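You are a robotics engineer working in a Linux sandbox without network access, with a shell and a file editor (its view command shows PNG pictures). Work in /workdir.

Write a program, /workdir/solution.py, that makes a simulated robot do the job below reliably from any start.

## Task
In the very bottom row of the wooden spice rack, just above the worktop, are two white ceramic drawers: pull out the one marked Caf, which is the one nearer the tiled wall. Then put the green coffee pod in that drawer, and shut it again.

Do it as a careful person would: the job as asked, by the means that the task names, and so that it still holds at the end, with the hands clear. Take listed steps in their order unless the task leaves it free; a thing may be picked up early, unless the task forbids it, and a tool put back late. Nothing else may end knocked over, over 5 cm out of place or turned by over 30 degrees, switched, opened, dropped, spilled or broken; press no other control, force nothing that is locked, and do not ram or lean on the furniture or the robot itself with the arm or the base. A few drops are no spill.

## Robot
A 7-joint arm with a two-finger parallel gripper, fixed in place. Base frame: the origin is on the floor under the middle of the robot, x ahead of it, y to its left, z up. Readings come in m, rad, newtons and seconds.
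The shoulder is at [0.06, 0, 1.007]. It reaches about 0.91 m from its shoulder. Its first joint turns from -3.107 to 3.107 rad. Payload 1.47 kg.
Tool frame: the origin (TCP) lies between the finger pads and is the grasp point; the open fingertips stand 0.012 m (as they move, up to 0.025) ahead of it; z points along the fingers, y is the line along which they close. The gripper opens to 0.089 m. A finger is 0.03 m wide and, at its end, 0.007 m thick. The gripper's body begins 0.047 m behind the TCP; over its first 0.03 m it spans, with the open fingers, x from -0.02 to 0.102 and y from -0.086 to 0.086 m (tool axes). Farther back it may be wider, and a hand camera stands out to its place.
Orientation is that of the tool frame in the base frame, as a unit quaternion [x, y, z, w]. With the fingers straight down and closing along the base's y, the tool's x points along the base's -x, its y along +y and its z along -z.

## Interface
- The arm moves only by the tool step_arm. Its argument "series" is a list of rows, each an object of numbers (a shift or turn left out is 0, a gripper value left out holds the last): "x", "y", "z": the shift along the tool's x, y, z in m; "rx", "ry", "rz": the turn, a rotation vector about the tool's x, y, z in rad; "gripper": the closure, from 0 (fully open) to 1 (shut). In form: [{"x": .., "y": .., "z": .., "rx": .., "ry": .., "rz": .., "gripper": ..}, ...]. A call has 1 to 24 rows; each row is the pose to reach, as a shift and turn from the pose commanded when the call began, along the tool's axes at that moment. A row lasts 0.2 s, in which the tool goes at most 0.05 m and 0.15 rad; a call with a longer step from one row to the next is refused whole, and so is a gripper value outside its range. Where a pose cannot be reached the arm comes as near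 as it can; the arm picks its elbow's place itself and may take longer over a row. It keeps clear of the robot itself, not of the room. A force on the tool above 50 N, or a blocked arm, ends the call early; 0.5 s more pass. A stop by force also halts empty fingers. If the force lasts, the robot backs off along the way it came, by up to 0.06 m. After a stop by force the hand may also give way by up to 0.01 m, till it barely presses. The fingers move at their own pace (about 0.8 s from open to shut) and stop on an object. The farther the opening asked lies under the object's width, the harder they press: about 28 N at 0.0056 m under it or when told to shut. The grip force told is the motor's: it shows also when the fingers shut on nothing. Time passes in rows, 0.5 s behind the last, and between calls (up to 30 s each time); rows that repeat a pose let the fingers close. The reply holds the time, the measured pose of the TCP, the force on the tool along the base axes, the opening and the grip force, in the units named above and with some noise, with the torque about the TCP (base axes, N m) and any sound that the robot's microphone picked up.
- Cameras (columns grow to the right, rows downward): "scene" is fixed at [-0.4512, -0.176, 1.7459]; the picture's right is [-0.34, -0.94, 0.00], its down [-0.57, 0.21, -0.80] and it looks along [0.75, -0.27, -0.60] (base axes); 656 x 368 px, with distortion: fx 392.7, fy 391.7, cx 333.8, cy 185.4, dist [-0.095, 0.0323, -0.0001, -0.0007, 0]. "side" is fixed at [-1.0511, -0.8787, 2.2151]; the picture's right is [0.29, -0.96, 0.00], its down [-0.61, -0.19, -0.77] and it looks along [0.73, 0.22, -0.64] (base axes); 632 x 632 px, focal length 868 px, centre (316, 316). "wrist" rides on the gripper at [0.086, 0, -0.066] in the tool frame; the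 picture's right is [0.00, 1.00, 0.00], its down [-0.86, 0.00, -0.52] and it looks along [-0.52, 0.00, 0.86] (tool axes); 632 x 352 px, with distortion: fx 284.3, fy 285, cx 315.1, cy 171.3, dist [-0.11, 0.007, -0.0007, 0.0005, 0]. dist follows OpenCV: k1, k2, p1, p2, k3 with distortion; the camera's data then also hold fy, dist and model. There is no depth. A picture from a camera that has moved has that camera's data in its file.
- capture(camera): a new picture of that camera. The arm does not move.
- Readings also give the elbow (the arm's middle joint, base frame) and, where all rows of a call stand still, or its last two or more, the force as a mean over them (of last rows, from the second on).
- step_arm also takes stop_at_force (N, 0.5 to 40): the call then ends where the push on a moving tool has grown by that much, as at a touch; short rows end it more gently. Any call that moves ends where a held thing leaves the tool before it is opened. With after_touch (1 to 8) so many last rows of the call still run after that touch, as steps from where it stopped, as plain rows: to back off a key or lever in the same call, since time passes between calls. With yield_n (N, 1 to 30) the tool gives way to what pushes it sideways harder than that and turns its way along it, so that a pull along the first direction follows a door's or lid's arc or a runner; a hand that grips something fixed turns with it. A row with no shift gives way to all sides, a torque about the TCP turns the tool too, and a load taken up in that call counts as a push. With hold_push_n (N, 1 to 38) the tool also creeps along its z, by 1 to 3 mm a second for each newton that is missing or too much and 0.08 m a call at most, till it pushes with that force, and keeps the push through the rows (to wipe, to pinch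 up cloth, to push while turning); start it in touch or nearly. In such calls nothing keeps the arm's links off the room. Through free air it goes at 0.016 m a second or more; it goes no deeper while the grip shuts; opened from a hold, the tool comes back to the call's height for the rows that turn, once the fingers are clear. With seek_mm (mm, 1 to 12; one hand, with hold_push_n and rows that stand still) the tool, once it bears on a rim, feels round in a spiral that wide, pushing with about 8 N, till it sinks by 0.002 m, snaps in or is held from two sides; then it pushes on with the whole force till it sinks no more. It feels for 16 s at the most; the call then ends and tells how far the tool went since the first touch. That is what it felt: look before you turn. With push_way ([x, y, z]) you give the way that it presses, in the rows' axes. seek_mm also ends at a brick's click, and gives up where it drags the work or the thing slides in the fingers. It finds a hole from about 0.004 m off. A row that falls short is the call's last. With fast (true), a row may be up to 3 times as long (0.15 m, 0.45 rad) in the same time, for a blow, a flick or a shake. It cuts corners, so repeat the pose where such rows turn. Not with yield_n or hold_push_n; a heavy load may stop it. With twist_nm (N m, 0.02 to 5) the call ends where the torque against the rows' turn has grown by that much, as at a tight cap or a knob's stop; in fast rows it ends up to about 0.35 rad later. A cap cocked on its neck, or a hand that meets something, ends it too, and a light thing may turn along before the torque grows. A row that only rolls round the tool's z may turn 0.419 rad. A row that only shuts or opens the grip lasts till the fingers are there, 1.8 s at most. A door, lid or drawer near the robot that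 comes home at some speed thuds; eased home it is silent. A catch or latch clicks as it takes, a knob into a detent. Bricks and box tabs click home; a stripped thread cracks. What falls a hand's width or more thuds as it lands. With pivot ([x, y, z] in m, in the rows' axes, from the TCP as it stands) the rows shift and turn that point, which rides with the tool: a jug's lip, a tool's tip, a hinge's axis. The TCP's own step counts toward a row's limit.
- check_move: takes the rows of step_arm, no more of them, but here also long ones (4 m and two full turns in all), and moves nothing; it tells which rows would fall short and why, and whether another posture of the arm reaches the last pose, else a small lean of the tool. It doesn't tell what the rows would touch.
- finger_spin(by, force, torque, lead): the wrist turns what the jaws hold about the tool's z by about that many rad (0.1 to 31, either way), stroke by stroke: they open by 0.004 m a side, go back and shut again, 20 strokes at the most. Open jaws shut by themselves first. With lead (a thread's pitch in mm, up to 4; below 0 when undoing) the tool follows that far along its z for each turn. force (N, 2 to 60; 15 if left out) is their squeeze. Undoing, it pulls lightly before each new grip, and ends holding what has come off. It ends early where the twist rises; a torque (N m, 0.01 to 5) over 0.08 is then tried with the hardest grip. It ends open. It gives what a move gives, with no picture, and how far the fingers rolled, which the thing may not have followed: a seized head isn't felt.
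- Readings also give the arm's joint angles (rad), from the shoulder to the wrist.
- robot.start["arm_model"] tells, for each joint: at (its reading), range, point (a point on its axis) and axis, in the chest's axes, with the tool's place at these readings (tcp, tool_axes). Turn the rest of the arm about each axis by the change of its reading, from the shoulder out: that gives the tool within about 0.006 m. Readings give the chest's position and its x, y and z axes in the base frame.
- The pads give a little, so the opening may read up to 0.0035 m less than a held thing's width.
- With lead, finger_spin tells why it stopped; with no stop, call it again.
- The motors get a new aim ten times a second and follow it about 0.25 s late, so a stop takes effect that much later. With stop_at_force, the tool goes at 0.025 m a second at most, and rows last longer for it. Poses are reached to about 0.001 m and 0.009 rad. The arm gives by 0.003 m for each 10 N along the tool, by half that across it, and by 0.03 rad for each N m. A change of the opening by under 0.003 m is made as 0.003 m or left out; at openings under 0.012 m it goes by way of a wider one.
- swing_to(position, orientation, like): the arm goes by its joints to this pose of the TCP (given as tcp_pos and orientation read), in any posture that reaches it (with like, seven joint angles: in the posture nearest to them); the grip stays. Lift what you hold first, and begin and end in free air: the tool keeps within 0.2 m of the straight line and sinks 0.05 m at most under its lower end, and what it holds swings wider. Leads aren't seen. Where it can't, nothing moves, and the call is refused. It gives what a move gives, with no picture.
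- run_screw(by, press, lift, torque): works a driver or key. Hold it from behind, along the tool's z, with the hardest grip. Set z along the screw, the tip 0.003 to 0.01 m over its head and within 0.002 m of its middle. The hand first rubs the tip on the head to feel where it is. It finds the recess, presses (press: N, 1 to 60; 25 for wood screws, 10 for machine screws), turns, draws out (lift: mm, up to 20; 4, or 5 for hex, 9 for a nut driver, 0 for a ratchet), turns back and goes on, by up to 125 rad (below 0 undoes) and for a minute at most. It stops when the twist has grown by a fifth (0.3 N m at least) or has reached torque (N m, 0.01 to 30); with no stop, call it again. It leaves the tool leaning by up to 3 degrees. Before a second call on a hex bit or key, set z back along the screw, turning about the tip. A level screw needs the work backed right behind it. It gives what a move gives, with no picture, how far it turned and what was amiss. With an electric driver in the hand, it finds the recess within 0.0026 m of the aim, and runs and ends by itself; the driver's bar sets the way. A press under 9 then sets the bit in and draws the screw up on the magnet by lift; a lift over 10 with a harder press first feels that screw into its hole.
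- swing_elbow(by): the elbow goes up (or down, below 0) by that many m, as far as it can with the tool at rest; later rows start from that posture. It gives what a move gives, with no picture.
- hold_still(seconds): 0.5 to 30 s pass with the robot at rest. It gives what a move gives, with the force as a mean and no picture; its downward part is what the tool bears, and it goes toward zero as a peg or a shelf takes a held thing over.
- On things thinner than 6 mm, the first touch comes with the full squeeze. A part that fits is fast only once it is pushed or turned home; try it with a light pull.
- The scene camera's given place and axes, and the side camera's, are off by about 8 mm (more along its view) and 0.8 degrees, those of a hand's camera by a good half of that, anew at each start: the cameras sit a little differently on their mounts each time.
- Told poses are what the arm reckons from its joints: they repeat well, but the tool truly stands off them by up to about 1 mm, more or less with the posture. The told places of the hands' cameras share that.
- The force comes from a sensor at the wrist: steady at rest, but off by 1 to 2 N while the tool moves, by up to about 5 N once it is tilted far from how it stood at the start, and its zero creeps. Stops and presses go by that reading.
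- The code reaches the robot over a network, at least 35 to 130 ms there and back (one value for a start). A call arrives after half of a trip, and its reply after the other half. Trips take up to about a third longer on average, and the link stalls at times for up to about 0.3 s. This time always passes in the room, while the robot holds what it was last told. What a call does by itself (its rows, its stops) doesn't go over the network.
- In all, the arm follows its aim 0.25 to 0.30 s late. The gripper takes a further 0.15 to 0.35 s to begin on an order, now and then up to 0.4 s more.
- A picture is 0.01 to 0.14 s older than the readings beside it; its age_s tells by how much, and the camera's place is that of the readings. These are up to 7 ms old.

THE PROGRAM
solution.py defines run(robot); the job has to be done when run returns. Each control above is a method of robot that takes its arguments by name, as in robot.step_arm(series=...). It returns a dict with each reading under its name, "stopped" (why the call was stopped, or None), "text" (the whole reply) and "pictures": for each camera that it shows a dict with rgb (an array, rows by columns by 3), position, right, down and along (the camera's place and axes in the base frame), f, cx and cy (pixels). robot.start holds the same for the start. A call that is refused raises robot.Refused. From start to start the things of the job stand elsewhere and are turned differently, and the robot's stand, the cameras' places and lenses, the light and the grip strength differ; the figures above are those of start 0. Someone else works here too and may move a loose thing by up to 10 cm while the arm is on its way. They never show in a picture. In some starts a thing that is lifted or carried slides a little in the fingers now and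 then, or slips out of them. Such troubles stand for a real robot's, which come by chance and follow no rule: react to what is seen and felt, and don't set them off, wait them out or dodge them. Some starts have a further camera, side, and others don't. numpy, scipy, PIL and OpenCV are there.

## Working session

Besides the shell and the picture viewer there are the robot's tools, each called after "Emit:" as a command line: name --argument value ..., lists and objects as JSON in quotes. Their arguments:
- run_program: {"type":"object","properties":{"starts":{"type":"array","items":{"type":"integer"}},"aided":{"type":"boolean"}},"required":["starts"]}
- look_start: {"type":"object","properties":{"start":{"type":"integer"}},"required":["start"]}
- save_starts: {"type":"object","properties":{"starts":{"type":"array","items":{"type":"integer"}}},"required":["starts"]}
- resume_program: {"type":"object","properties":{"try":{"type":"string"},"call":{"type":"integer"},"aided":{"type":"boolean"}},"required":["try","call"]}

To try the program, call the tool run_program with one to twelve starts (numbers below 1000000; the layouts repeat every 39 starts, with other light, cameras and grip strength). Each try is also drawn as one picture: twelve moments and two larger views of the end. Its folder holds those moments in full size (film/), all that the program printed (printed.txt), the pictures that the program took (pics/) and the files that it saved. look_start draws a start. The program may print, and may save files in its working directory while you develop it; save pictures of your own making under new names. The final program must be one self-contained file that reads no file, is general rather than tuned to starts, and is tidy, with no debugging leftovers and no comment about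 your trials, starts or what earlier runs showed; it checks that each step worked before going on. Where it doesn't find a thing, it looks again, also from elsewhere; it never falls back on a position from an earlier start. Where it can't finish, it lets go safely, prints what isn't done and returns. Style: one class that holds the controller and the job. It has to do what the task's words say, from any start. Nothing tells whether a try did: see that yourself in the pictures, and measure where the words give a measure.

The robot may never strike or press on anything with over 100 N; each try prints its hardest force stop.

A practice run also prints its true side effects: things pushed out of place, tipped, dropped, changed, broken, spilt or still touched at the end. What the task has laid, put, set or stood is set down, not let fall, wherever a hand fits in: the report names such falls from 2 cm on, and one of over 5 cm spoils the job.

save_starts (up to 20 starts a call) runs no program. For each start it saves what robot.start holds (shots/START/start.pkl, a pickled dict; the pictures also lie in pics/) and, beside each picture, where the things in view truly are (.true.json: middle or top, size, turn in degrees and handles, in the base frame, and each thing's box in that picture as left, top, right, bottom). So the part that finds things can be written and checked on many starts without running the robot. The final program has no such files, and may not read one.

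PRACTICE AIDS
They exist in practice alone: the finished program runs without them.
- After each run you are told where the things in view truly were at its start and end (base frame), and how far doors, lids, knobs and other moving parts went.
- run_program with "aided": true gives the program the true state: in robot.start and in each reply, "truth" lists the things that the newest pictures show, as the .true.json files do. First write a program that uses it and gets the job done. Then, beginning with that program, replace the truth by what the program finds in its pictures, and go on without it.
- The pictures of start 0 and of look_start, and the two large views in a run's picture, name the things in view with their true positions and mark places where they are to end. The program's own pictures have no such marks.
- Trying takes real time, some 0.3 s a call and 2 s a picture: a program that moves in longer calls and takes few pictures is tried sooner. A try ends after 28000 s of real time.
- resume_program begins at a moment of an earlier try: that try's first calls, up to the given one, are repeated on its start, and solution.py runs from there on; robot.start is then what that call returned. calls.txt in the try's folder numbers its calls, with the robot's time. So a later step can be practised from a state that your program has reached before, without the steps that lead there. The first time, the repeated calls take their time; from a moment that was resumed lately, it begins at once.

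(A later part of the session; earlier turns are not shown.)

Emit:
run_program --starts '[107,146,86,99,97,102,141,80,82,89,92,94]'

```text
start 107: the program ran to its end; ended at 186 s after 117 calls; force stops 0; side effects: none; picture: runs/020_start107/film.png
truly, at the start (base frame, m): ceramic drawer marked Caf middle [0.499, -0.6, 1.069], slid to 0.0 (shut 0.0, open 0.085); coffee pod middle [0.36, -0.597, 0.932], turned 60.0 degrees; spice jar middle [0.475, -0.395, 1.182], turned -94.0 degrees; ceramic drawer marked Cumin middle [0.498, -0.401, 1.413], slid to 0.0 (shut 0.0, open 0.085); spice jar middle [0.527, -0.393, 1.182], turned -93.0 degrees; spice jar middle [0.478, -0.456, 1.182], turned -95.0 degrees; ceramic drawer marked Sauge middle [0.498, -0.48, 1.413], slid to 0.0 (shut 0.0, open 0.085); microwave timer dial middle [0.664, -0.221, 1.351], turned to -0.0 degrees (shut 0.0, open 300.0); spice jar middle [0.527, -0.46, 1.182], turned -77.0 degrees; ceramic drawer marked Sel middle [0.499, -0.441, 1.534], slid to 0.0 (shut 0.0, open 0.085); microwave power dial middle [0.664, -0.221, 1.466], turned to 180.0 degrees (shut 0.0, open 180.0); spice jar middle [0.474, -0.521, 1.182], turned -95.0 degrees; ceramic drawer marked Th middle [0.499, -0.441, 1.069], slid to 0.0 (shut 0.0, open 0.085)
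truly, at the end (base frame, m): ceramic drawer marked Caf middle [0.499, -0.6, 1.069], slid to -0.0 (shut 0.0, open 0.085); coffee pod middle [0.512, -0.639, 1.047], turned 34.0 degrees; spice jar middle [0.475, -0.395, 1.182], turned -94.0 degrees; spice jar middle [0.478, -0.456, 1.182], turned -95.0 degrees; spice jar middle [0.474, -0.521, 1.182], turned -95.0 degrees; spice jar middle [0.527, -0.393, 1.182], turned -93.0 degrees; ceramic drawer marked Th middle [0.499, -0.441, 1.069], slid to 0.0 (shut 0.0, open 0.085); dishwasher tablet middle [0.138, -0.61, 0.928], turned 172.0 degrees; spice jar middle [0.474, -0.585, 1.182], turned -103.0 degrees; spice jar middle [0.527, -0.46, 1.182], turned -77.0 degrees; dishwasher tablet middle [0.093, -0.63, 0.928], turned -169.0 degrees; spice jar middle [0.528, -0.521, 1.182], turned -98.0 degrees; dishwasher tablet middle [0.048, -0.61, 0.928], turned 173.0 degrees; ceramic drawer marked Cumin middle [0.498, -0.401, 1.413], slid to 0.0 (shut 0.0, open 0.085); spice jar middle [0.479, -0.644, 1.182], turned -103.0 degrees; ceramic drawer marked Sauge middle [0.498, -0.48, 1.413], slid to 0.0 (shut 0.0, open 0.085)
truly, parts that move: ceramic drawer marked Caf slides from 0 (shut) to 85 (open) mm: 0 at the start, 0 to 85 on the way, -0 at the end; ceramic drawer marked Cumin slides from 0 (shut) to 85 (open) mm: 0 at the start, 0 to 0 on the way, 0 at the end; ceramic drawer marked Sauge slides from 0 (shut) to 85 (open) mm: 0 at the start, 0 to 0 on the way, 0 at the end; microwave timer dial turns from 0 (shut) to 300 (open) degrees: -0 at the start, -0 to -0 on the way, -0 at the end; ceramic drawer marked Sel slides from 0 (shut) to 85 (open) mm: 0 at the start, 0 to 0 on the way, 0 at the end; microwave power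 dial turns from 0 (shut) to 180 (open) degrees: 180 at the start, 180 to 180 on the way, 180 at the end; ceramic drawer marked Th slides from 0 (shut) to 85 (open) mm: 0 at the start, 0 to 0 on the way, 0 at the end; ceramic drawer marked Tilleul slides from 0 (shut) to 85 (open) mm: 0 at the start, 0 to 0 on the way, 0 at the end
RACK middle [ 0.4981 -0.5981] yaw 0.02

start 146: the program ran to its end; ended at 174 s after 115 calls; force stops 0; side effects: none; picture: runs/020_start146/film.png
truly, at the start (base frame, m): ceramic drawer marked Caf middle [0.499, -0.6, 1.069], slid to 0.0 (shut 0.0, open 0.085); coffee pod middle [0.36, -0.597, 0.932], turned 60.0 degrees; ceramic drawer marked Cumin middle [0.498, -0.401, 1.413], slid to 0.0 (shut 0.0, open 0.085); spice jar middle [0.475, -0.395, 1.182], turned -94.0 degrees; spice jar middle [0.478, -0.456, 1.182], turned -95.0 degrees; ceramic drawer marked Sauge middle [0.498, -0.48, 1.413], slid to 0.0 (shut 0.0, open 0.085); spice jar middle [0.527, -0.393, 1.182], turned -93.0 degrees; ceramic drawer marked Sel middle [0.499, -0.441, 1.534], slid to 0.0 (shut 0.0, open 0.085); spice jar middle [0.474, -0.521, 1.182], turned -95.0 degrees
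truly, at the end (base frame, m): ceramic drawer marked Caf middle [0.499, -0.6, 1.069], slid to -0.0 (shut 0.0, open 0.085); coffee pod middle [0.519, -0.647, 1.047], turned 40.0 degrees; spice jar middle [0.475, -0.395, 1.182], turned -94.0 degrees; spice jar middle [0.478, -0.456, 1.182], turned -95.0 degrees; spice jar middle [0.474, -0.521, 1.182], turned -95.0 degrees; dishwasher tablet middle [0.138, -0.61, 0.928], turned 172.0 degrees; spice jar middle [0.474, -0.585, 1.182], turned -103.0 degrees; ceramic drawer marked Th middle [0.499, -0.441, 1.069], slid to 0.0 (shut 0.0, open 0.085); spice jar middle [0.527, -0.393, 1.182], turned -93.0 degrees; spice jar middle [0.527, -0.46, 1.182], turned -77.0 degrees; dishwasher tablet middle [0.093, -0.63, 0.928], turned -169.0 degrees; spice jar middle [0.528, -0.521, 1.182], turned -98.0 degrees; dishwasher tablet middle [0.048, -0.61, 0.928], turned 173.0 degrees; ceramic drawer marked Cumin middle [0.498, -0.401, 1.413], slid to 0.0 (shut 0.0, open 0.085); spice jar middle [0.479, -0.644, 1.182], turned -103.0 degrees; ceramic drawer marked Sauge middle [0.498, -0.48, 1.413], slid to 0.0 (shut 0.0, open 0.085)
truly, parts that move: ceramic drawer marked Caf slides from 0 (shut) to 85 (open) mm: 0 at the start, 0 to 85 on the way, -0 at the end; ceramic drawer marked Cumin slides from 0 (shut) to 85 (open) mm: 0 at the start, 0 to 0 on the way, 0 at the end; ceramic drawer marked Sauge slides from 0 (shut) to 85 (open) mm: 0 at the start, 0 to 0 on the way, 0 at the end; ceramic drawer marked Sel slides from 0 (shut) to 85 (open) mm: 0 at the start, 0 to 0 on the way, 0 at the end; ceramic drawer marked Th slides from 0 (shut) to 85 (open) mm: 0 at the start, 0 to 0 on the way, 0 at the end; ceramic drawer marked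 Tilleul slides from 0 (shut) to 85 (open) mm: 0 at the start, 0 to 0 on the way, 0 at the end
RACK middle [ 0.4995 -0.6025] yaw 0.09

start 86: the program ran to its end; ended at 217 s after 137 calls; force stops 0; side effects: none; picture: runs/020_start86/film.png
truly, at the start (base frame, m): ceramic drawer marked Caf middle [0.399, -0.7, 1.069], slid to 0.0 (shut 0.0, open 0.085); coffee pod middle [0.236, -0.67, 0.932], turned -173.0 degrees; microwave timer dial middle [0.564, -0.321, 1.351], turned to -0.0 degrees (shut 0.0, open 300.0); microwave power dial middle [0.564, -0.321, 1.466], turned to 180.0 degrees (shut 0.0, open 180.0); ceramic drawer marked Cumin middle [0.398, -0.501, 1.413], slid to 0.0 (shut 0.0, open 0.085); spice jar middle [0.375, -0.495, 1.182], turned -94.0 degrees; oven temperature dial middle [0.588, -0.299, 1.129], turned to 0.0 degrees (shut 0.0, open 260.0); spice jar middle [0.427, -0.493, 1.182], turned -93.0 degrees; spice jar middle [0.378, -0.556, 1.182], turned -95.0 degrees; ceramic drawer marked Sauge middle [0.398, -0.58, 1.413], slid to 0.0 (shut 0.0, open 0.085); spice jar middle [0.427, -0.56, 1.182], turned -77.0 degrees
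truly, at the end (base frame, m): ceramic drawer marked Caf middle [0.399, -0.7, 1.069], slid to -0.0 (shut 0.0, open 0.085); coffee pod middle [0.418, -0.743, 1.047], turned 154.0 degrees; spice jar middle [0.375, -0.495, 1.182], turned -94.0 degrees; spice jar middle [0.378, -0.556, 1.182], turned -95.0 degrees; spice jar middle [0.374, -0.621, 1.182], turned -95.0 degrees; dishwasher tablet middle [0.053, -0.71, 0.928], turned 172.0 degrees; ceramic drawer marked Th middle [0.399, -0.541, 1.069], slid to 0.0 (shut 0.0, open 0.085); spice jar middle [0.427, -0.493, 1.182], turned -93.0 degrees; spice jar middle [0.374, -0.685, 1.182], turned -103.0 degrees; spice jar middle [0.427, -0.56, 1.182], turned -77.0 degrees; dishwasher tablet middle [-0.037, -0.71, 0.928], turned 173.0 degrees; dishwasher tablet middle [0.008, -0.73, 0.928], turned -169.0 degrees; spice jar middle [0.428, -0.621, 1.182], turned -98.0 degrees; ceramic drawer marked Cumin middle [0.398, -0.501, 1.413], slid to 0.0 (shut 0.0, open 0.085); spice jar middle [0.379, -0.744, 1.182], turned -103.0 degrees; ceramic drawer marked Sauge middle [0.398, -0.58, 1.413], slid to 0.0 (shut 0.0, open 0.085)
truly, parts that move: ceramic drawer marked Caf slides from 0 (shut) to 85 (open) mm: 0 at the start, 0 to 85 on the way, -0 at the end; microwave timer dial turns from 0 (shut) to 300 (open) degrees: -0 at the start, -0 to -0 on the way, -0 at the end; microwave power dial turns from 0 (shut) to 180 (open) degrees: 180 at the start, 180 to 180 on the way, 180 at the end; ceramic drawer marked Cumin slides from 0 (shut) to 85 (open) mm: 0 at the start, 0 to 0 on the way, 0 at the end; oven temperature dial turns from 0 (shut) to 260 (open) degrees: 0 at the start, 0 to 0 on the way, 0 at the end; ceramic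 drawer marked Sauge slides from 0 (shut) to 85 (open) mm: 0 at the start, 0 to 0 on the way, 0 at the end; ceramic drawer marked Th slides from 0 (shut) to 85 (open) mm: 0 at the start, 0 to 0 on the way, 0 at the end; ceramic drawer marked Tilleul slides from 0 (shut) to 85 (open) mm: 0 at the start, 0 to 0 on the way, 0 at the end
! swing 9.7 [-0.17    0.11    1.2101] False 
! swing 17.6 [-0.1804  0.1502  1.17  ] False 
RACK middle [ 0.3988 -0.7   ] yaw -0.00

start 99: the program ran to its end; ended at 160 s after 105 calls; force stops 0; side effects: none; picture: runs/020_start99/film.png
truly, at the start (base frame, m): ceramic drawer marked Caf middle [0.399, -0.7, 1.069], slid to 0.0 (shut 0.0, open 0.085); coffee pod middle [0.231, -0.661, 0.932], turned 8.0 degrees
truly, at the end (base frame, m): ceramic drawer marked Caf middle [0.399, -0.7, 1.069], slid to -0.0 (shut 0.0, open 0.085); coffee pod middle [0.413, -0.743, 1.047], turned -34.0 degrees; spice jar middle [0.375, -0.495, 1.182], turned -94.0 degrees; spice jar middle [0.378, -0.556, 1.182], turned -95.0 degrees; spice jar middle [0.374, -0.621, 1.182], turned -95.0 degrees; dishwasher tablet middle [0.045, -0.71, 0.928], turned 172.0 degrees; ceramic drawer marked Th middle [0.399, -0.541, 1.069], slid to 0.0 (shut 0.0, open 0.085); spice jar middle [0.427, -0.493, 1.182], turned -93.0 degrees; spice jar middle [0.374, -0.685, 1.182], turned -103.0 degrees; spice jar middle [0.427, -0.56, 1.182], turned -77.0 degrees; dishwasher tablet middle [0.0, -0.73, 0.928], turned -169.0 degrees; dishwasher tablet middle [-0.045, -0.71, 0.928], turned 173.0 degrees; spice jar middle [0.428, -0.621, 1.182], turned -98.0 degrees; ceramic drawer marked Cumin middle [0.398, -0.501, 1.413], slid to 0.0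 (shut 0.0, open 0.085); spice jar middle [0.379, -0.744, 1.182], turned -103.0 degrees; ceramic drawer marked Sauge middle [0.398, -0.58, 1.413], slid to 0.0 (shut 0.0, open 0.085)
truly, parts that move: ceramic drawer marked Caf slides from 0 (shut) to 85 (open) mm: 0 at the start, 0 to 85 on the way, -0 at the end; ceramic drawer marked Cumin slides from 0 (shut) to 85 (open) mm: 0 at the start, 0 to 0 on the way, 0 at the end; ceramic drawer marked Sauge slides from 0 (shut) to 85 (open) mm: 0 at the start, 0 to 0 on the way, 0 at the end; ceramic drawer marked Th slides from 0 (shut) to 85 (open) mm: 0 at the start, 0 to 0 on the way, 0 at the end; ceramic drawer marked Tilleul slides from 0 (shut) to 85 (open) mm: 0 at the start, 0 to 0 on the way, 0 at the end
RACK middle [ 0.3983 -0.7007] yaw -0.10

start 97: the program ran to its end; ended at 143 s after 93 calls; force stops 0; side effects: none; picture: runs/020_start97/film.png
truly, at the start (base frame, m): ceramic drawer marked Caf middle [0.499, -0.6, 1.069], slid to 0.0 (shut 0.0, open 0.085); coffee pod middle [0.105, -0.548, 0.932], turned -169.0 degrees; ceramic drawer marked Cumin middle [0.498, -0.401, 1.413], slid to 0.0 (shut 0.0, open 0.085); spice jar middle [0.475, -0.395, 1.182], turned -94.0 degrees; spice jar middle [0.478, -0.456, 1.182], turned -95.0 degrees; ceramic drawer marked Sauge middle [0.498, -0.48, 1.413], slid to 0.0 (shut 0.0, open 0.085); spice jar middle [0.527, -0.393, 1.182], turned -93.0 degrees; ceramic drawer marked Sel middle [0.499, -0.441, 1.534], slid to 0.0 (shut 0.0, open 0.085); spice jar middle [0.474, -0.521, 1.182], turned -95.0 degrees; spice jar middle [0.527, -0.46, 1.182], turned -77.0 degrees
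truly, at the end (base frame, m): ceramic drawer marked Caf middle [0.499, -0.6, 1.069], slid to -0.0 (shut 0.0, open 0.085); coffee pod middle [0.519, -0.641, 1.047], turned -136.0 degrees; spice jar middle [0.475, -0.395, 1.182], turned -94.0 degrees; spice jar middle [0.478, -0.456, 1.182], turned -95.0 degrees; spice jar middle [0.474, -0.521, 1.182], turned -95.0 degrees; ceramic drawer marked Th middle [0.499, -0.441, 1.069], slid to 0.0 (shut 0.0, open 0.085); spice jar middle [0.527, -0.393, 1.182], turned -93.0 degrees; spice jar middle [0.474, -0.585, 1.182], turned -103.0 degrees; dishwasher tablet middle [0.116, -0.61, 0.928], turned 172.0 degrees; spice jar middle [0.527, -0.46, 1.182], turned -77.0 degrees; spice jar middle [0.528, -0.521, 1.182], turned -98.0 degrees; dishwasher tablet middle [0.071, -0.63, 0.928], turned -169.0 degrees; dishwasher tablet middle [0.026, -0.61, 0.928], turned 173.0 degrees; ceramic drawer marked Cumin middle [0.498, -0.401, 1.413], slid to 0.0 (shut 0.0, open 0.085); spice jar middle [0.479, -0.644, 1.182], turned -103.0 degrees; ceramic drawer marked Sauge middle [0.498, -0.48, 1.413], slid to 0.0 (shut 0.0, open 0.085)
truly, parts that move: ceramic drawer marked Caf slides from 0 (shut) to 85 (open) mm: 0 at the start, 0 to 85 on the way, -0 at the end; ceramic drawer marked Cumin slides from 0 (shut) to 85 (open) mm: 0 at the start, 0 to 0 on the way, 0 at the end; ceramic drawer marked Sauge slides from 0 (shut) to 85 (open) mm: 0 at the start, 0 to 0 on the way, 0 at the end; ceramic drawer marked Sel slides from 0 (shut) to 85 (open) mm: 0 at the start, 0 to 0 on the way, 0 at the end; ceramic drawer marked Th slides from 0 (shut) to 85 (open) mm: 0 at the start, 0 to 0 on the way, 0 at the end; ceramic drawer marked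 Tilleul slides from 0 (shut) to 85 (open) mm: 0 at the start, 0 to 0 on the way, 0 at the end
RACK middle [ 0.4987 -0.5978] yaw 0.26

start 102: the program ran to its end; ended at 6 s after 3 calls; force stops 0; side effects: none; picture: runs/020_start102/film.png
truly, at the start (base frame, m): ceramic drawer marked Caf middle [0.142, 0.848, 1.069], slid to 0.0 (shut 0.0, open 0.085); coffee pod middle [0.257, 0.247, 0.932], turned -57.0 degrees; spice jar middle [0.015, 0.686, 1.182], turned 41.0 degrees; ceramic drawer marked Cumin middle [0.002, 0.707, 1.413], slid to 0.0 (shut 0.0, open 0.085); spice jar middle [-0.024, 0.721, 1.182], turned 42.0 degrees; spice jar middle [0.055, 0.731, 1.182], turned 40.0 degrees
truly, at the end (base frame, m): ceramic drawer marked Caf middle [0.142, 0.848, 1.069], slid to 0.0 (shut 0.0, open 0.085); coffee pod middle [0.257, 0.247, 0.932], turned -57.0 degrees; spice jar middle [0.015, 0.686, 1.182], turned 41.0 degrees; ceramic drawer marked Cumin middle [0.002, 0.707, 1.413], slid to 0.0 (shut 0.0, open 0.085); spice jar middle [-0.024, 0.721, 1.182], turned 42.0 degrees; spice jar middle [0.055, 0.731, 1.182], turned 40.0 degrees
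truly, parts that move: ceramic drawer marked Caf slides from 0 (shut) to 85 (open) mm: 0 at the start, 0 to 0 on the way, 0 at the end; ceramic drawer marked Cumin slides from 0 (shut) to 85 (open) mm: 0 at the start, 0 to 0 on the way, 0 at the end
! swing 1.1 [-0.1916  0.4591  1.3187] False 
! swing 1.1 [-0.1916  0.4591  1.3187] False 
! swing 1.1 [-0.1916  0.4591  1.3187] False 
Stopped because the bottom drawers were not recognised from near. Not done: pulling out the drawer, putting the pod in it, shutting the drawer.

start 141: the program ran to its end; ended at 150 s after 97 calls; force stops 0; side effects: none; picture: runs/020_start141/film.png
truly, at the start (base frame, m): ceramic drawer marked Caf middle [0.142, 0.847, 1.069], slid to 0.0 (shut 0.0, open 0.085); coffee pod middle [0.257, 0.247, 0.932], turned -57.0 degrees; ceramic drawer marked Cumin middle [0.002, 0.707, 1.413], slid to 0.0 (shut 0.0, open 0.085); spice jar middle [0.015, 0.686, 1.182], turned 41.0 degrees
truly, at the end (base frame, m): ceramic drawer marked Caf middle [0.142, 0.847, 1.069], slid to -0.0 (shut 0.0, open 0.085); coffee pod middle [0.163, 0.896, 1.047], turned -103.0 degrees; spice jar middle [0.015, 0.686, 1.182], turned 41.0 degrees; spice jar middle [0.055, 0.731, 1.182], turned 40.0 degrees; spice jar middle [0.104, 0.774, 1.182], turned 40.0 degrees; ceramic drawer marked Th middle [0.029, 0.735, 1.069], slid to 0.0 (shut 0.0, open 0.085); spice jar middle [-0.024, 0.721, 1.182], turned 42.0 degrees; spice jar middle [0.149, 0.82, 1.182], turned 32.0 degrees; dishwasher tablet middle [0.441, 0.512, 0.928], turned -53.0 degrees; spice jar middle [0.023, 0.769, 1.182], turned 58.0 degrees; spice jar middle [0.066, 0.812, 1.182], turned 37.0 degrees; dishwasher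 tablet middle [0.487, 0.494, 0.928], turned -34.0 degrees; ceramic drawer marked Cumin middle [0.002, 0.707, 1.413], slid to 0.0 (shut 0.0, open 0.085); spice jar middle [0.187, 0.865, 1.182], turned 32.0 degrees; ceramic drawer marked Sauge middle [0.057, 0.762, 1.413], slid to 0.0 (shut 0.0, open 0.085); spice jar middle [0.108, 0.857, 1.182], turned 42.0 degrees
truly, parts that move: ceramic drawer marked Caf slides from 0 (shut) to 85 (open) mm: 0 at the start, 0 to 85 on the way, -0 at the end; ceramic drawer marked Cumin slides from 0 (shut) to 85 (open) mm: 0 at the start, 0 to 0 on the way, 0 at the end; ceramic drawer marked Sauge slides from 0 (shut) to 85 (open) mm: 0 at the start, 0 to 0 on the way, 0 at the end; ceramic drawer marked Sel slides from 0 (shut) to 85 (open) mm: 0 at the start, 0 to 0 on the way, 0 at the end; ceramic drawer marked Th slides from 0 (shut) to 85 (open) mm: 0 at the start, 0 to 0 on the way, 0 at the end; ceramic drawer marked Tilleul slides from 0 (shut) to 85 (open) mm: 0 at the start, 0 to 0 on the way, 0 at the end; plate drawer slides from 0 (shut) to 410 (open) mm: 0 at the start, 0 to 0 on the way, 0 at the end
RACK middle [0.1426 0.8504] yaw 134.94
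! glide 135.9 [-0.01    0.0056  1.0652] False heard: thud | stopped in row 10: the force on the tool changed by as much

start 80: the program ran to its end; ended at 138 s after 83 calls; force stops 0; side effects: none; picture: runs/020_start80/film.png
truly, at the start (base frame, m): ceramic drawer marked Caf middle [0.399, -0.7, 1.069], slid to 0.0 (shut 0.0, open 0.085); coffee pod middle [-0.006, -0.44, 0.932], turned 38.0 degrees
truly, at the end (base frame, m): ceramic drawer marked Caf middle [0.399, -0.7, 1.069], slid to -0.0 (shut 0.0, open 0.085); coffee pod middle [0.416, -0.74, 1.047], turned 14.0 degrees; spice jar middle [0.375, -0.495, 1.182], turned -94.0 degrees; spice jar middle [0.378, -0.556, 1.182], turned -95.0 degrees; spice jar middle [0.374, -0.621, 1.182], turned -95.0 degrees; spice jar middle [0.427, -0.493, 1.182], turned -93.0 degrees; ceramic drawer marked Th middle [0.399, -0.541, 1.069], slid to 0.0 (shut 0.0, open 0.085); spice jar middle [0.375, -0.685, 1.182], turned -102.0 degrees; dishwasher tablet middle [0.035, -0.71, 0.928], turned 172.0 degrees; spice jar middle [0.427, -0.56, 1.182], turned -77.0 degrees; spice jar middle [0.428, -0.621, 1.182], turned -98.0 degrees; dishwasher tablet middle [-0.01, -0.73, 0.928], turned -169.0 degrees; dishwasher tablet middle [-0.055, -0.71, 0.928], turned 173.0 degrees; ceramic drawer marked Cumin middle [0.399, -0.501, 1.413], slid to 0.0 (shut 0.0, open 0.085); spice jar middle [0.379, -0.744, 1.182], turned -103.0 degrees; ceramic drawer marked Sauge middle [0.399, -0.58, 1.413], slid to 0.0 (shut 0.0, open 0.085)
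truly, parts that move: ceramic drawer marked Caf slides from 0 (shut) to 85 (open) mm: 0 at the start, 0 to 85 on the way, -0 at the end; ceramic drawer marked Cumin slides from 0 (shut) to 85 (open) mm: 0 at the start, 0 to 0 on the way, 0 at the end; ceramic drawer marked Sauge slides from 0 (shut) to 85 (open) mm: 0 at the start, 0 to 0 on the way, 0 at the end; ceramic drawer marked Th slides from 0 (shut) to 85 (open) mm: 0 at the start, 0 to 0 on the way, 0 at the end; ceramic drawer marked Tilleul slides from 0 (shut) to 85 (open) mm: 0 at the start, 0 to 0 on the way, 0 at the end
RACK middle [ 0.3982 -0.6996] yaw -0.10

start 82: the program ran to its end; ended at 183 s after 110 calls; force stops 0; side effects: none; picture: runs/020_start82/film.png
truly, at the start (base frame, m): ceramic drawer marked Caf middle [0.777, -0.212, 1.069], slid to 0.0 (shut 0.0, open 0.085); coffee pod middle [0.19, -0.349, 0.932], turned -167.0 degrees; spice jar middle [0.615, -0.085, 1.182], turned -49.0 degrees; ceramic drawer marked Cumin middle [0.636, -0.072, 1.413], slid to 0.0 (shut 0.0, open 0.085); spice jar middle [0.651, -0.047, 1.182], turned -48.0 degrees; spice jar middle [0.66, -0.125, 1.182], turned -50.0 degrees; ceramic drawer marked Sauge middle [0.692, -0.128, 1.413], slid to 0.0 (shut 0.0, open 0.085); microwave timer dial middle [0.626, 0.173, 1.351], turned to -0.0 degrees (shut 0.0, open 300.0); spice jar middle [0.698, -0.094, 1.182], turned -32.0 degrees; ceramic drawer marked Sel middle [0.664, -0.1, 1.534], slid to 0.0 (shut 0.0, open 0.085); microwave power dial middle [0.626, 0.173, 1.466], turned to 180.0 degrees (shut 0.0, open 180.0); spice jar middle [0.704, -0.174, 1.182], turned -50.0 degrees; ceramic drawer marked Th middle [0.664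, -0.1, 1.069], slid to 0.0 (shut 0.0, open 0.085)
truly, at the end (base frame, m): ceramic drawer marked Caf middle [0.777, -0.212, 1.069], slid to -0.0 (shut 0.0, open 0.085); coffee pod middle [0.817, -0.228, 1.047], turned 162.0 degrees; spice jar middle [0.615, -0.085, 1.182], turned -49.0 degrees; spice jar middle [0.66, -0.125, 1.182], turned -50.0 degrees; spice jar middle [0.704, -0.174, 1.182], turned -50.0 degrees; ceramic drawer marked Th middle [0.664, -0.1, 1.069], slid to 0.0 (shut 0.0, open 0.085); spice jar middle [0.651, -0.047, 1.182], turned -48.0 degrees; spice jar middle [0.749, -0.219, 1.182], turned -57.0 degrees; dishwasher tablet middle [0.443, -0.513, 0.928], turned -143.0 degrees; spice jar middle [0.698, -0.094, 1.182], turned -32.0 degrees; spice jar middle [0.742, -0.137, 1.182], turned -53.0 degrees; dishwasher tablet middle [0.425, -0.559, 0.928], turned -124.0 degrees; ceramic drawer marked Cumin middle [0.636, -0.072, 1.413], slid to 0.0 (shut 0.0, open 0.085); spice jar middle [0.794, -0.257, 1.182], turned -58.0 degrees; ceramic drawer marked Sauge middle [0.692, -0.128, 1.413], slid to 0.0 (shut 0.0, open 0.085); dishwasher tablet middle [0.379, -0.577, 0.928], turned -142.0 degrees
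truly, parts that move: ceramic drawer marked Caf slides from 0 (shut) to 85 (open) mm: 0 at the start, 0 to 85 on the way, -0 at the end; ceramic drawer marked Cumin slides from 0 (shut) to 85 (open) mm: 0 at the start, 0 to 0 on the way, 0 at the end; ceramic drawer marked Sauge slides from 0 (shut) to 85 (open) mm: 0 at the start, 0 to 0 on the way, 0 at the end; microwave timer dial turns from 0 (shut) to 300 (open) degrees: -0 at the start, -0 to -0 on the way, -0 at the end; ceramic drawer marked Sel slides from 0 (shut) to 85 (open) mm: 0 at the start, 0 to 0 on the way, 0 at the end; microwave power dial turns from 0 (shut) to 180 (open) degrees: 180 at the start, 180 to 180 on the way, 180 at the end; ceramic drawer marked Th slides from 0 (shut) to 85 (open) mm: 0 at the start, 0 to 0 on the way, 0 at the end; ceramic drawer marked Tilleul slides from 0 (shut) to 85 (open) mm: 0 at the start, 0 to 0 on the way, 0 at the end
RACK middle [ 0.7763 -0.2118] yaw 45.20

start 89: the program ran to its end; ended at 168 s after 108 calls; force stops 0; side effects: none; picture: runs/020_start89/film.png
truly, at the start (base frame, m): ceramic drawer marked Caf middle [0.499, -0.6, 1.069], slid to 0.0 (shut 0.0, open 0.085); coffee pod middle [0.25, -0.5, 0.932], turned 76.0 degrees; spice jar middle [0.475, -0.395, 1.182], turned -94.0 degrees
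truly, at the end (base frame, m): ceramic drawer marked Caf middle [0.499, -0.6, 1.069], slid to -0.0 (shut 0.0, open 0.085); coffee pod middle [0.515, -0.639, 1.047], turned 48.0 degrees; spice jar middle [0.475, -0.395, 1.182], turned -94.0 degrees; spice jar middle [0.478, -0.456, 1.182], turned -95.0 degrees; spice jar middle [0.474, -0.521, 1.182], turned -95.0 degrees; ceramic drawer marked Th middle [0.499, -0.441, 1.069], slid to 0.0 (shut 0.0, open 0.085); spice jar middle [0.527, -0.393, 1.182], turned -93.0 degrees; dishwasher tablet middle [0.05, -0.571, 0.928], turned 172.0 degrees; spice jar middle [0.474, -0.585, 1.182], turned -103.0 degrees; spice jar middle [0.527, -0.46, 1.182], turned -77.0 degrees; spice jar middle [0.528, -0.521, 1.182], turned -98.0 degrees; dishwasher tablet middle [0.005, -0.591, 0.928], turned -169.0 degrees; ceramic drawer marked Cumin middle [0.498, -0.401, 1.413], slid to 0.0 (shut 0.0, open 0.085); spice jar middle [0.479, -0.644, 1.182], turned -103.0 degrees; dishwasher tablet middle [-0.04, -0.571, 0.928], turned 173.0 degrees; ceramic drawer marked Sauge middle [0.498, -0.48, 1.413], slid to 0.0 (shut 0.0, open 0.085)
truly, parts that move: ceramic drawer marked Caf slides from 0 (shut) to 85 (open) mm: 0 at the start, 0 to 85 on the way, -0 at the end; ceramic drawer marked Cumin slides from 0 (shut) to 85 (open) mm: 0 at the start, 0 to 0 on the way, 0 at the end; ceramic drawer marked Sauge slides from 0 (shut) to 85 (open) mm: 0 at the start, 0 to 0 on the way, 0 at the end; ceramic drawer marked Th slides from 0 (shut) to 85 (open) mm: 0 at the start, 0 to 0 on the way, 0 at the end; ceramic drawer marked Tilleul slides from 0 (shut) to 85 (open) mm: 0 at the start, 0 to 0 on the way, 0 at the end
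RACK middle [ 0.4965 -0.6012] yaw -0.10

start 92: the program ran to its end; ended at 138 s after 86 calls; force stops 0; side effects: none; picture: runs/020_start92/film.png
truly, at the start (base frame, m): ceramic drawer marked Caf middle [0.449, -0.7, 1.069], slid to 0.0 (shut 0.0, open 0.085); coffee pod middle [0.02, -0.365, 0.932], turned 124.0 degrees; spice jar middle [0.425, -0.495, 1.182], turned -94.0 degrees; ceramic drawer marked Cumin middle [0.448, -0.501, 1.413], slid to 0.0 (shut 0.0, open 0.085); spice jar middle [0.428, -0.556, 1.182], turned -95.0 degrees; spice jar middle [0.477, -0.493, 1.182], turned -93.0 degrees; ceramic drawer marked Sauge middle [0.448, -0.58, 1.413], slid to 0.0 (shut 0.0, open 0.085)
truly, at the end (base frame, m): ceramic drawer marked Caf middle [0.449, -0.7, 1.069], slid to -0.0 (shut 0.0, open 0.085); coffee pod middle [0.472, -0.747, 1.047], turned 82.0 degrees; spice jar middle [0.425, -0.495, 1.182], turned -94.0 degrees; spice jar middle [0.428, -0.556, 1.182], turned -95.0 degrees; spice jar middle [0.424, -0.621, 1.182], turned -95.0 degrees; dishwasher tablet middle [0.0, -0.653, 0.928], turned 172.0 degrees; ceramic drawer marked Th middle [0.449, -0.541, 1.069], slid to 0.0 (shut 0.0, open 0.085); spice jar middle [0.424, -0.685, 1.182], turned -103.0 degrees; spice jar middle [0.477, -0.493, 1.182], turned -93.0 degrees; spice jar middle [0.477, -0.56, 1.182], turned -77.0 degrees; spice jar middle [0.478, -0.621, 1.182], turned -98.0 degrees; dishwasher tablet middle [-0.045, -0.673, 0.928], turned -169.0 degrees; dishwasher tablet middle [-0.09, -0.653, 0.928], turned 173.0 degrees; ceramic drawer marked Cumin middle [0.448, -0.501, 1.413], slid to 0.0 (shut 0.0, open 0.085); spice jar middle [0.429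, -0.744, 1.182], turned -103.0 degrees; ceramic drawer marked Sauge middle [0.448, -0.58, 1.413], slid to 0.0 (shut 0.0, open 0.085)
truly, parts that move: ceramic drawer marked Caf slides from 0 (shut) to 85 (open) mm: 0 at the start, 0 to 85 on the way, -0 at the end; ceramic drawer marked Cumin slides from 0 (shut) to 85 (open) mm: 0 at the start, 0 to 0 on the way, 0 at the end; ceramic drawer marked Sauge slides from 0 (shut) to 85 (open) mm: 0 at the start, 0 to 0 on the way, 0 at the end; ceramic drawer marked Th slides from 0 (shut) to 85 (open) mm: 0 at the start, 0 to 0 on the way, 0 at the end; ceramic drawer marked Sel slides from 0 (shut) to 85 (open) mm: 0 at the start, 0 to 0 on the way, 0 at the end; ceramic drawer marked Tilleul slides from 0 (shut) to 85 (open) mm: 0 at the start, 0 to 0 on the way, 0 at the end; plate drawer slides from 0 (shut) to 410 (open) mm: 0 at the start, 0 to 0 on the way, 0 at the end
RACK middle [ 0.4498 -0.7007] yaw 0.25

start 94: the program ran to its end; ended at 139 s after 92 calls; force stops 0; side effects: none; picture: runs/020_start94/film.png
truly, at the start (base frame, m): ceramic drawer marked Caf middle [0.499, -0.6, 1.069], slid to 0.0 (shut 0.0, open 0.085); coffee pod middle [0.327, -0.372, 0.932], turned 145.0 degrees; spice jar middle [0.475, -0.395, 1.182], turned -94.0 degrees
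truly, at the end (base frame, m): ceramic drawer marked Caf middle [0.499, -0.6, 1.069], slid to -0.0 (shut 0.0, open 0.085); coffee pod middle [0.517, -0.639, 1.047], turned 102.0 degrees; spice jar middle [0.475, -0.395, 1.182], turned -94.0 degrees; spice jar middle [0.478, -0.456, 1.182], turned -95.0 degrees; spice jar middle [0.474, -0.521, 1.182], turned -95.0 degrees; ceramic drawer marked Th middle [0.499, -0.441, 1.069], slid to 0.0 (shut 0.0, open 0.085); spice jar middle [0.474, -0.585, 1.182], turned -103.0 degrees; spice jar middle [0.527, -0.393, 1.182], turned -93.0 degrees; spice jar middle [0.527, -0.46, 1.182], turned -77.0 degrees; dishwasher tablet middle [0.09, -0.61, 0.928], turned 172.0 degrees; spice jar middle [0.528, -0.521, 1.182], turned -98.0 degrees; dishwasher tablet middle [0.045, -0.63, 0.928], turned -169.0 degrees; ceramic drawer marked Cumin middle [0.498, -0.401, 1.413], slid to 0.0 (shut 0.0, open 0.085); spice jar middle [0.479, -0.644, 1.182], turned -103.0 degrees; dishwasher tablet middle [0.0, -0.61, 0.928], turned 173.0 degrees; ceramic drawer marked Sauge middle [0.498, -0.48, 1.413], slid to 0.0 (shut 0.0, open 0.085)
truly, parts that move: ceramic drawer marked Caf slides from 0 (shut) to 85 (open) mm: 0 at the start, 0 to 85 on the way, -0 at the end; ceramic drawer marked Cumin slides from 0 (shut) to 85 (open) mm: 0 at the start, 0 to 0 on the way, 0 at the end; ceramic drawer marked Sauge slides from 0 (shut) to 85 (open) mm: 0 at the start, 0 to 0 on the way, 0 at the end; ceramic drawer marked Th slides from 0 (shut) to 85 (open) mm: 0 at the start, 0 to 0 on the way, 0 at the end; ceramic drawer marked Tilleul slides from 0 (shut) to 85 (open) mm: 0 at the start, 0 to 0 on the way, 0 at the end
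RACK middle [ 0.4986 -0.6   ] yaw 0.25
```

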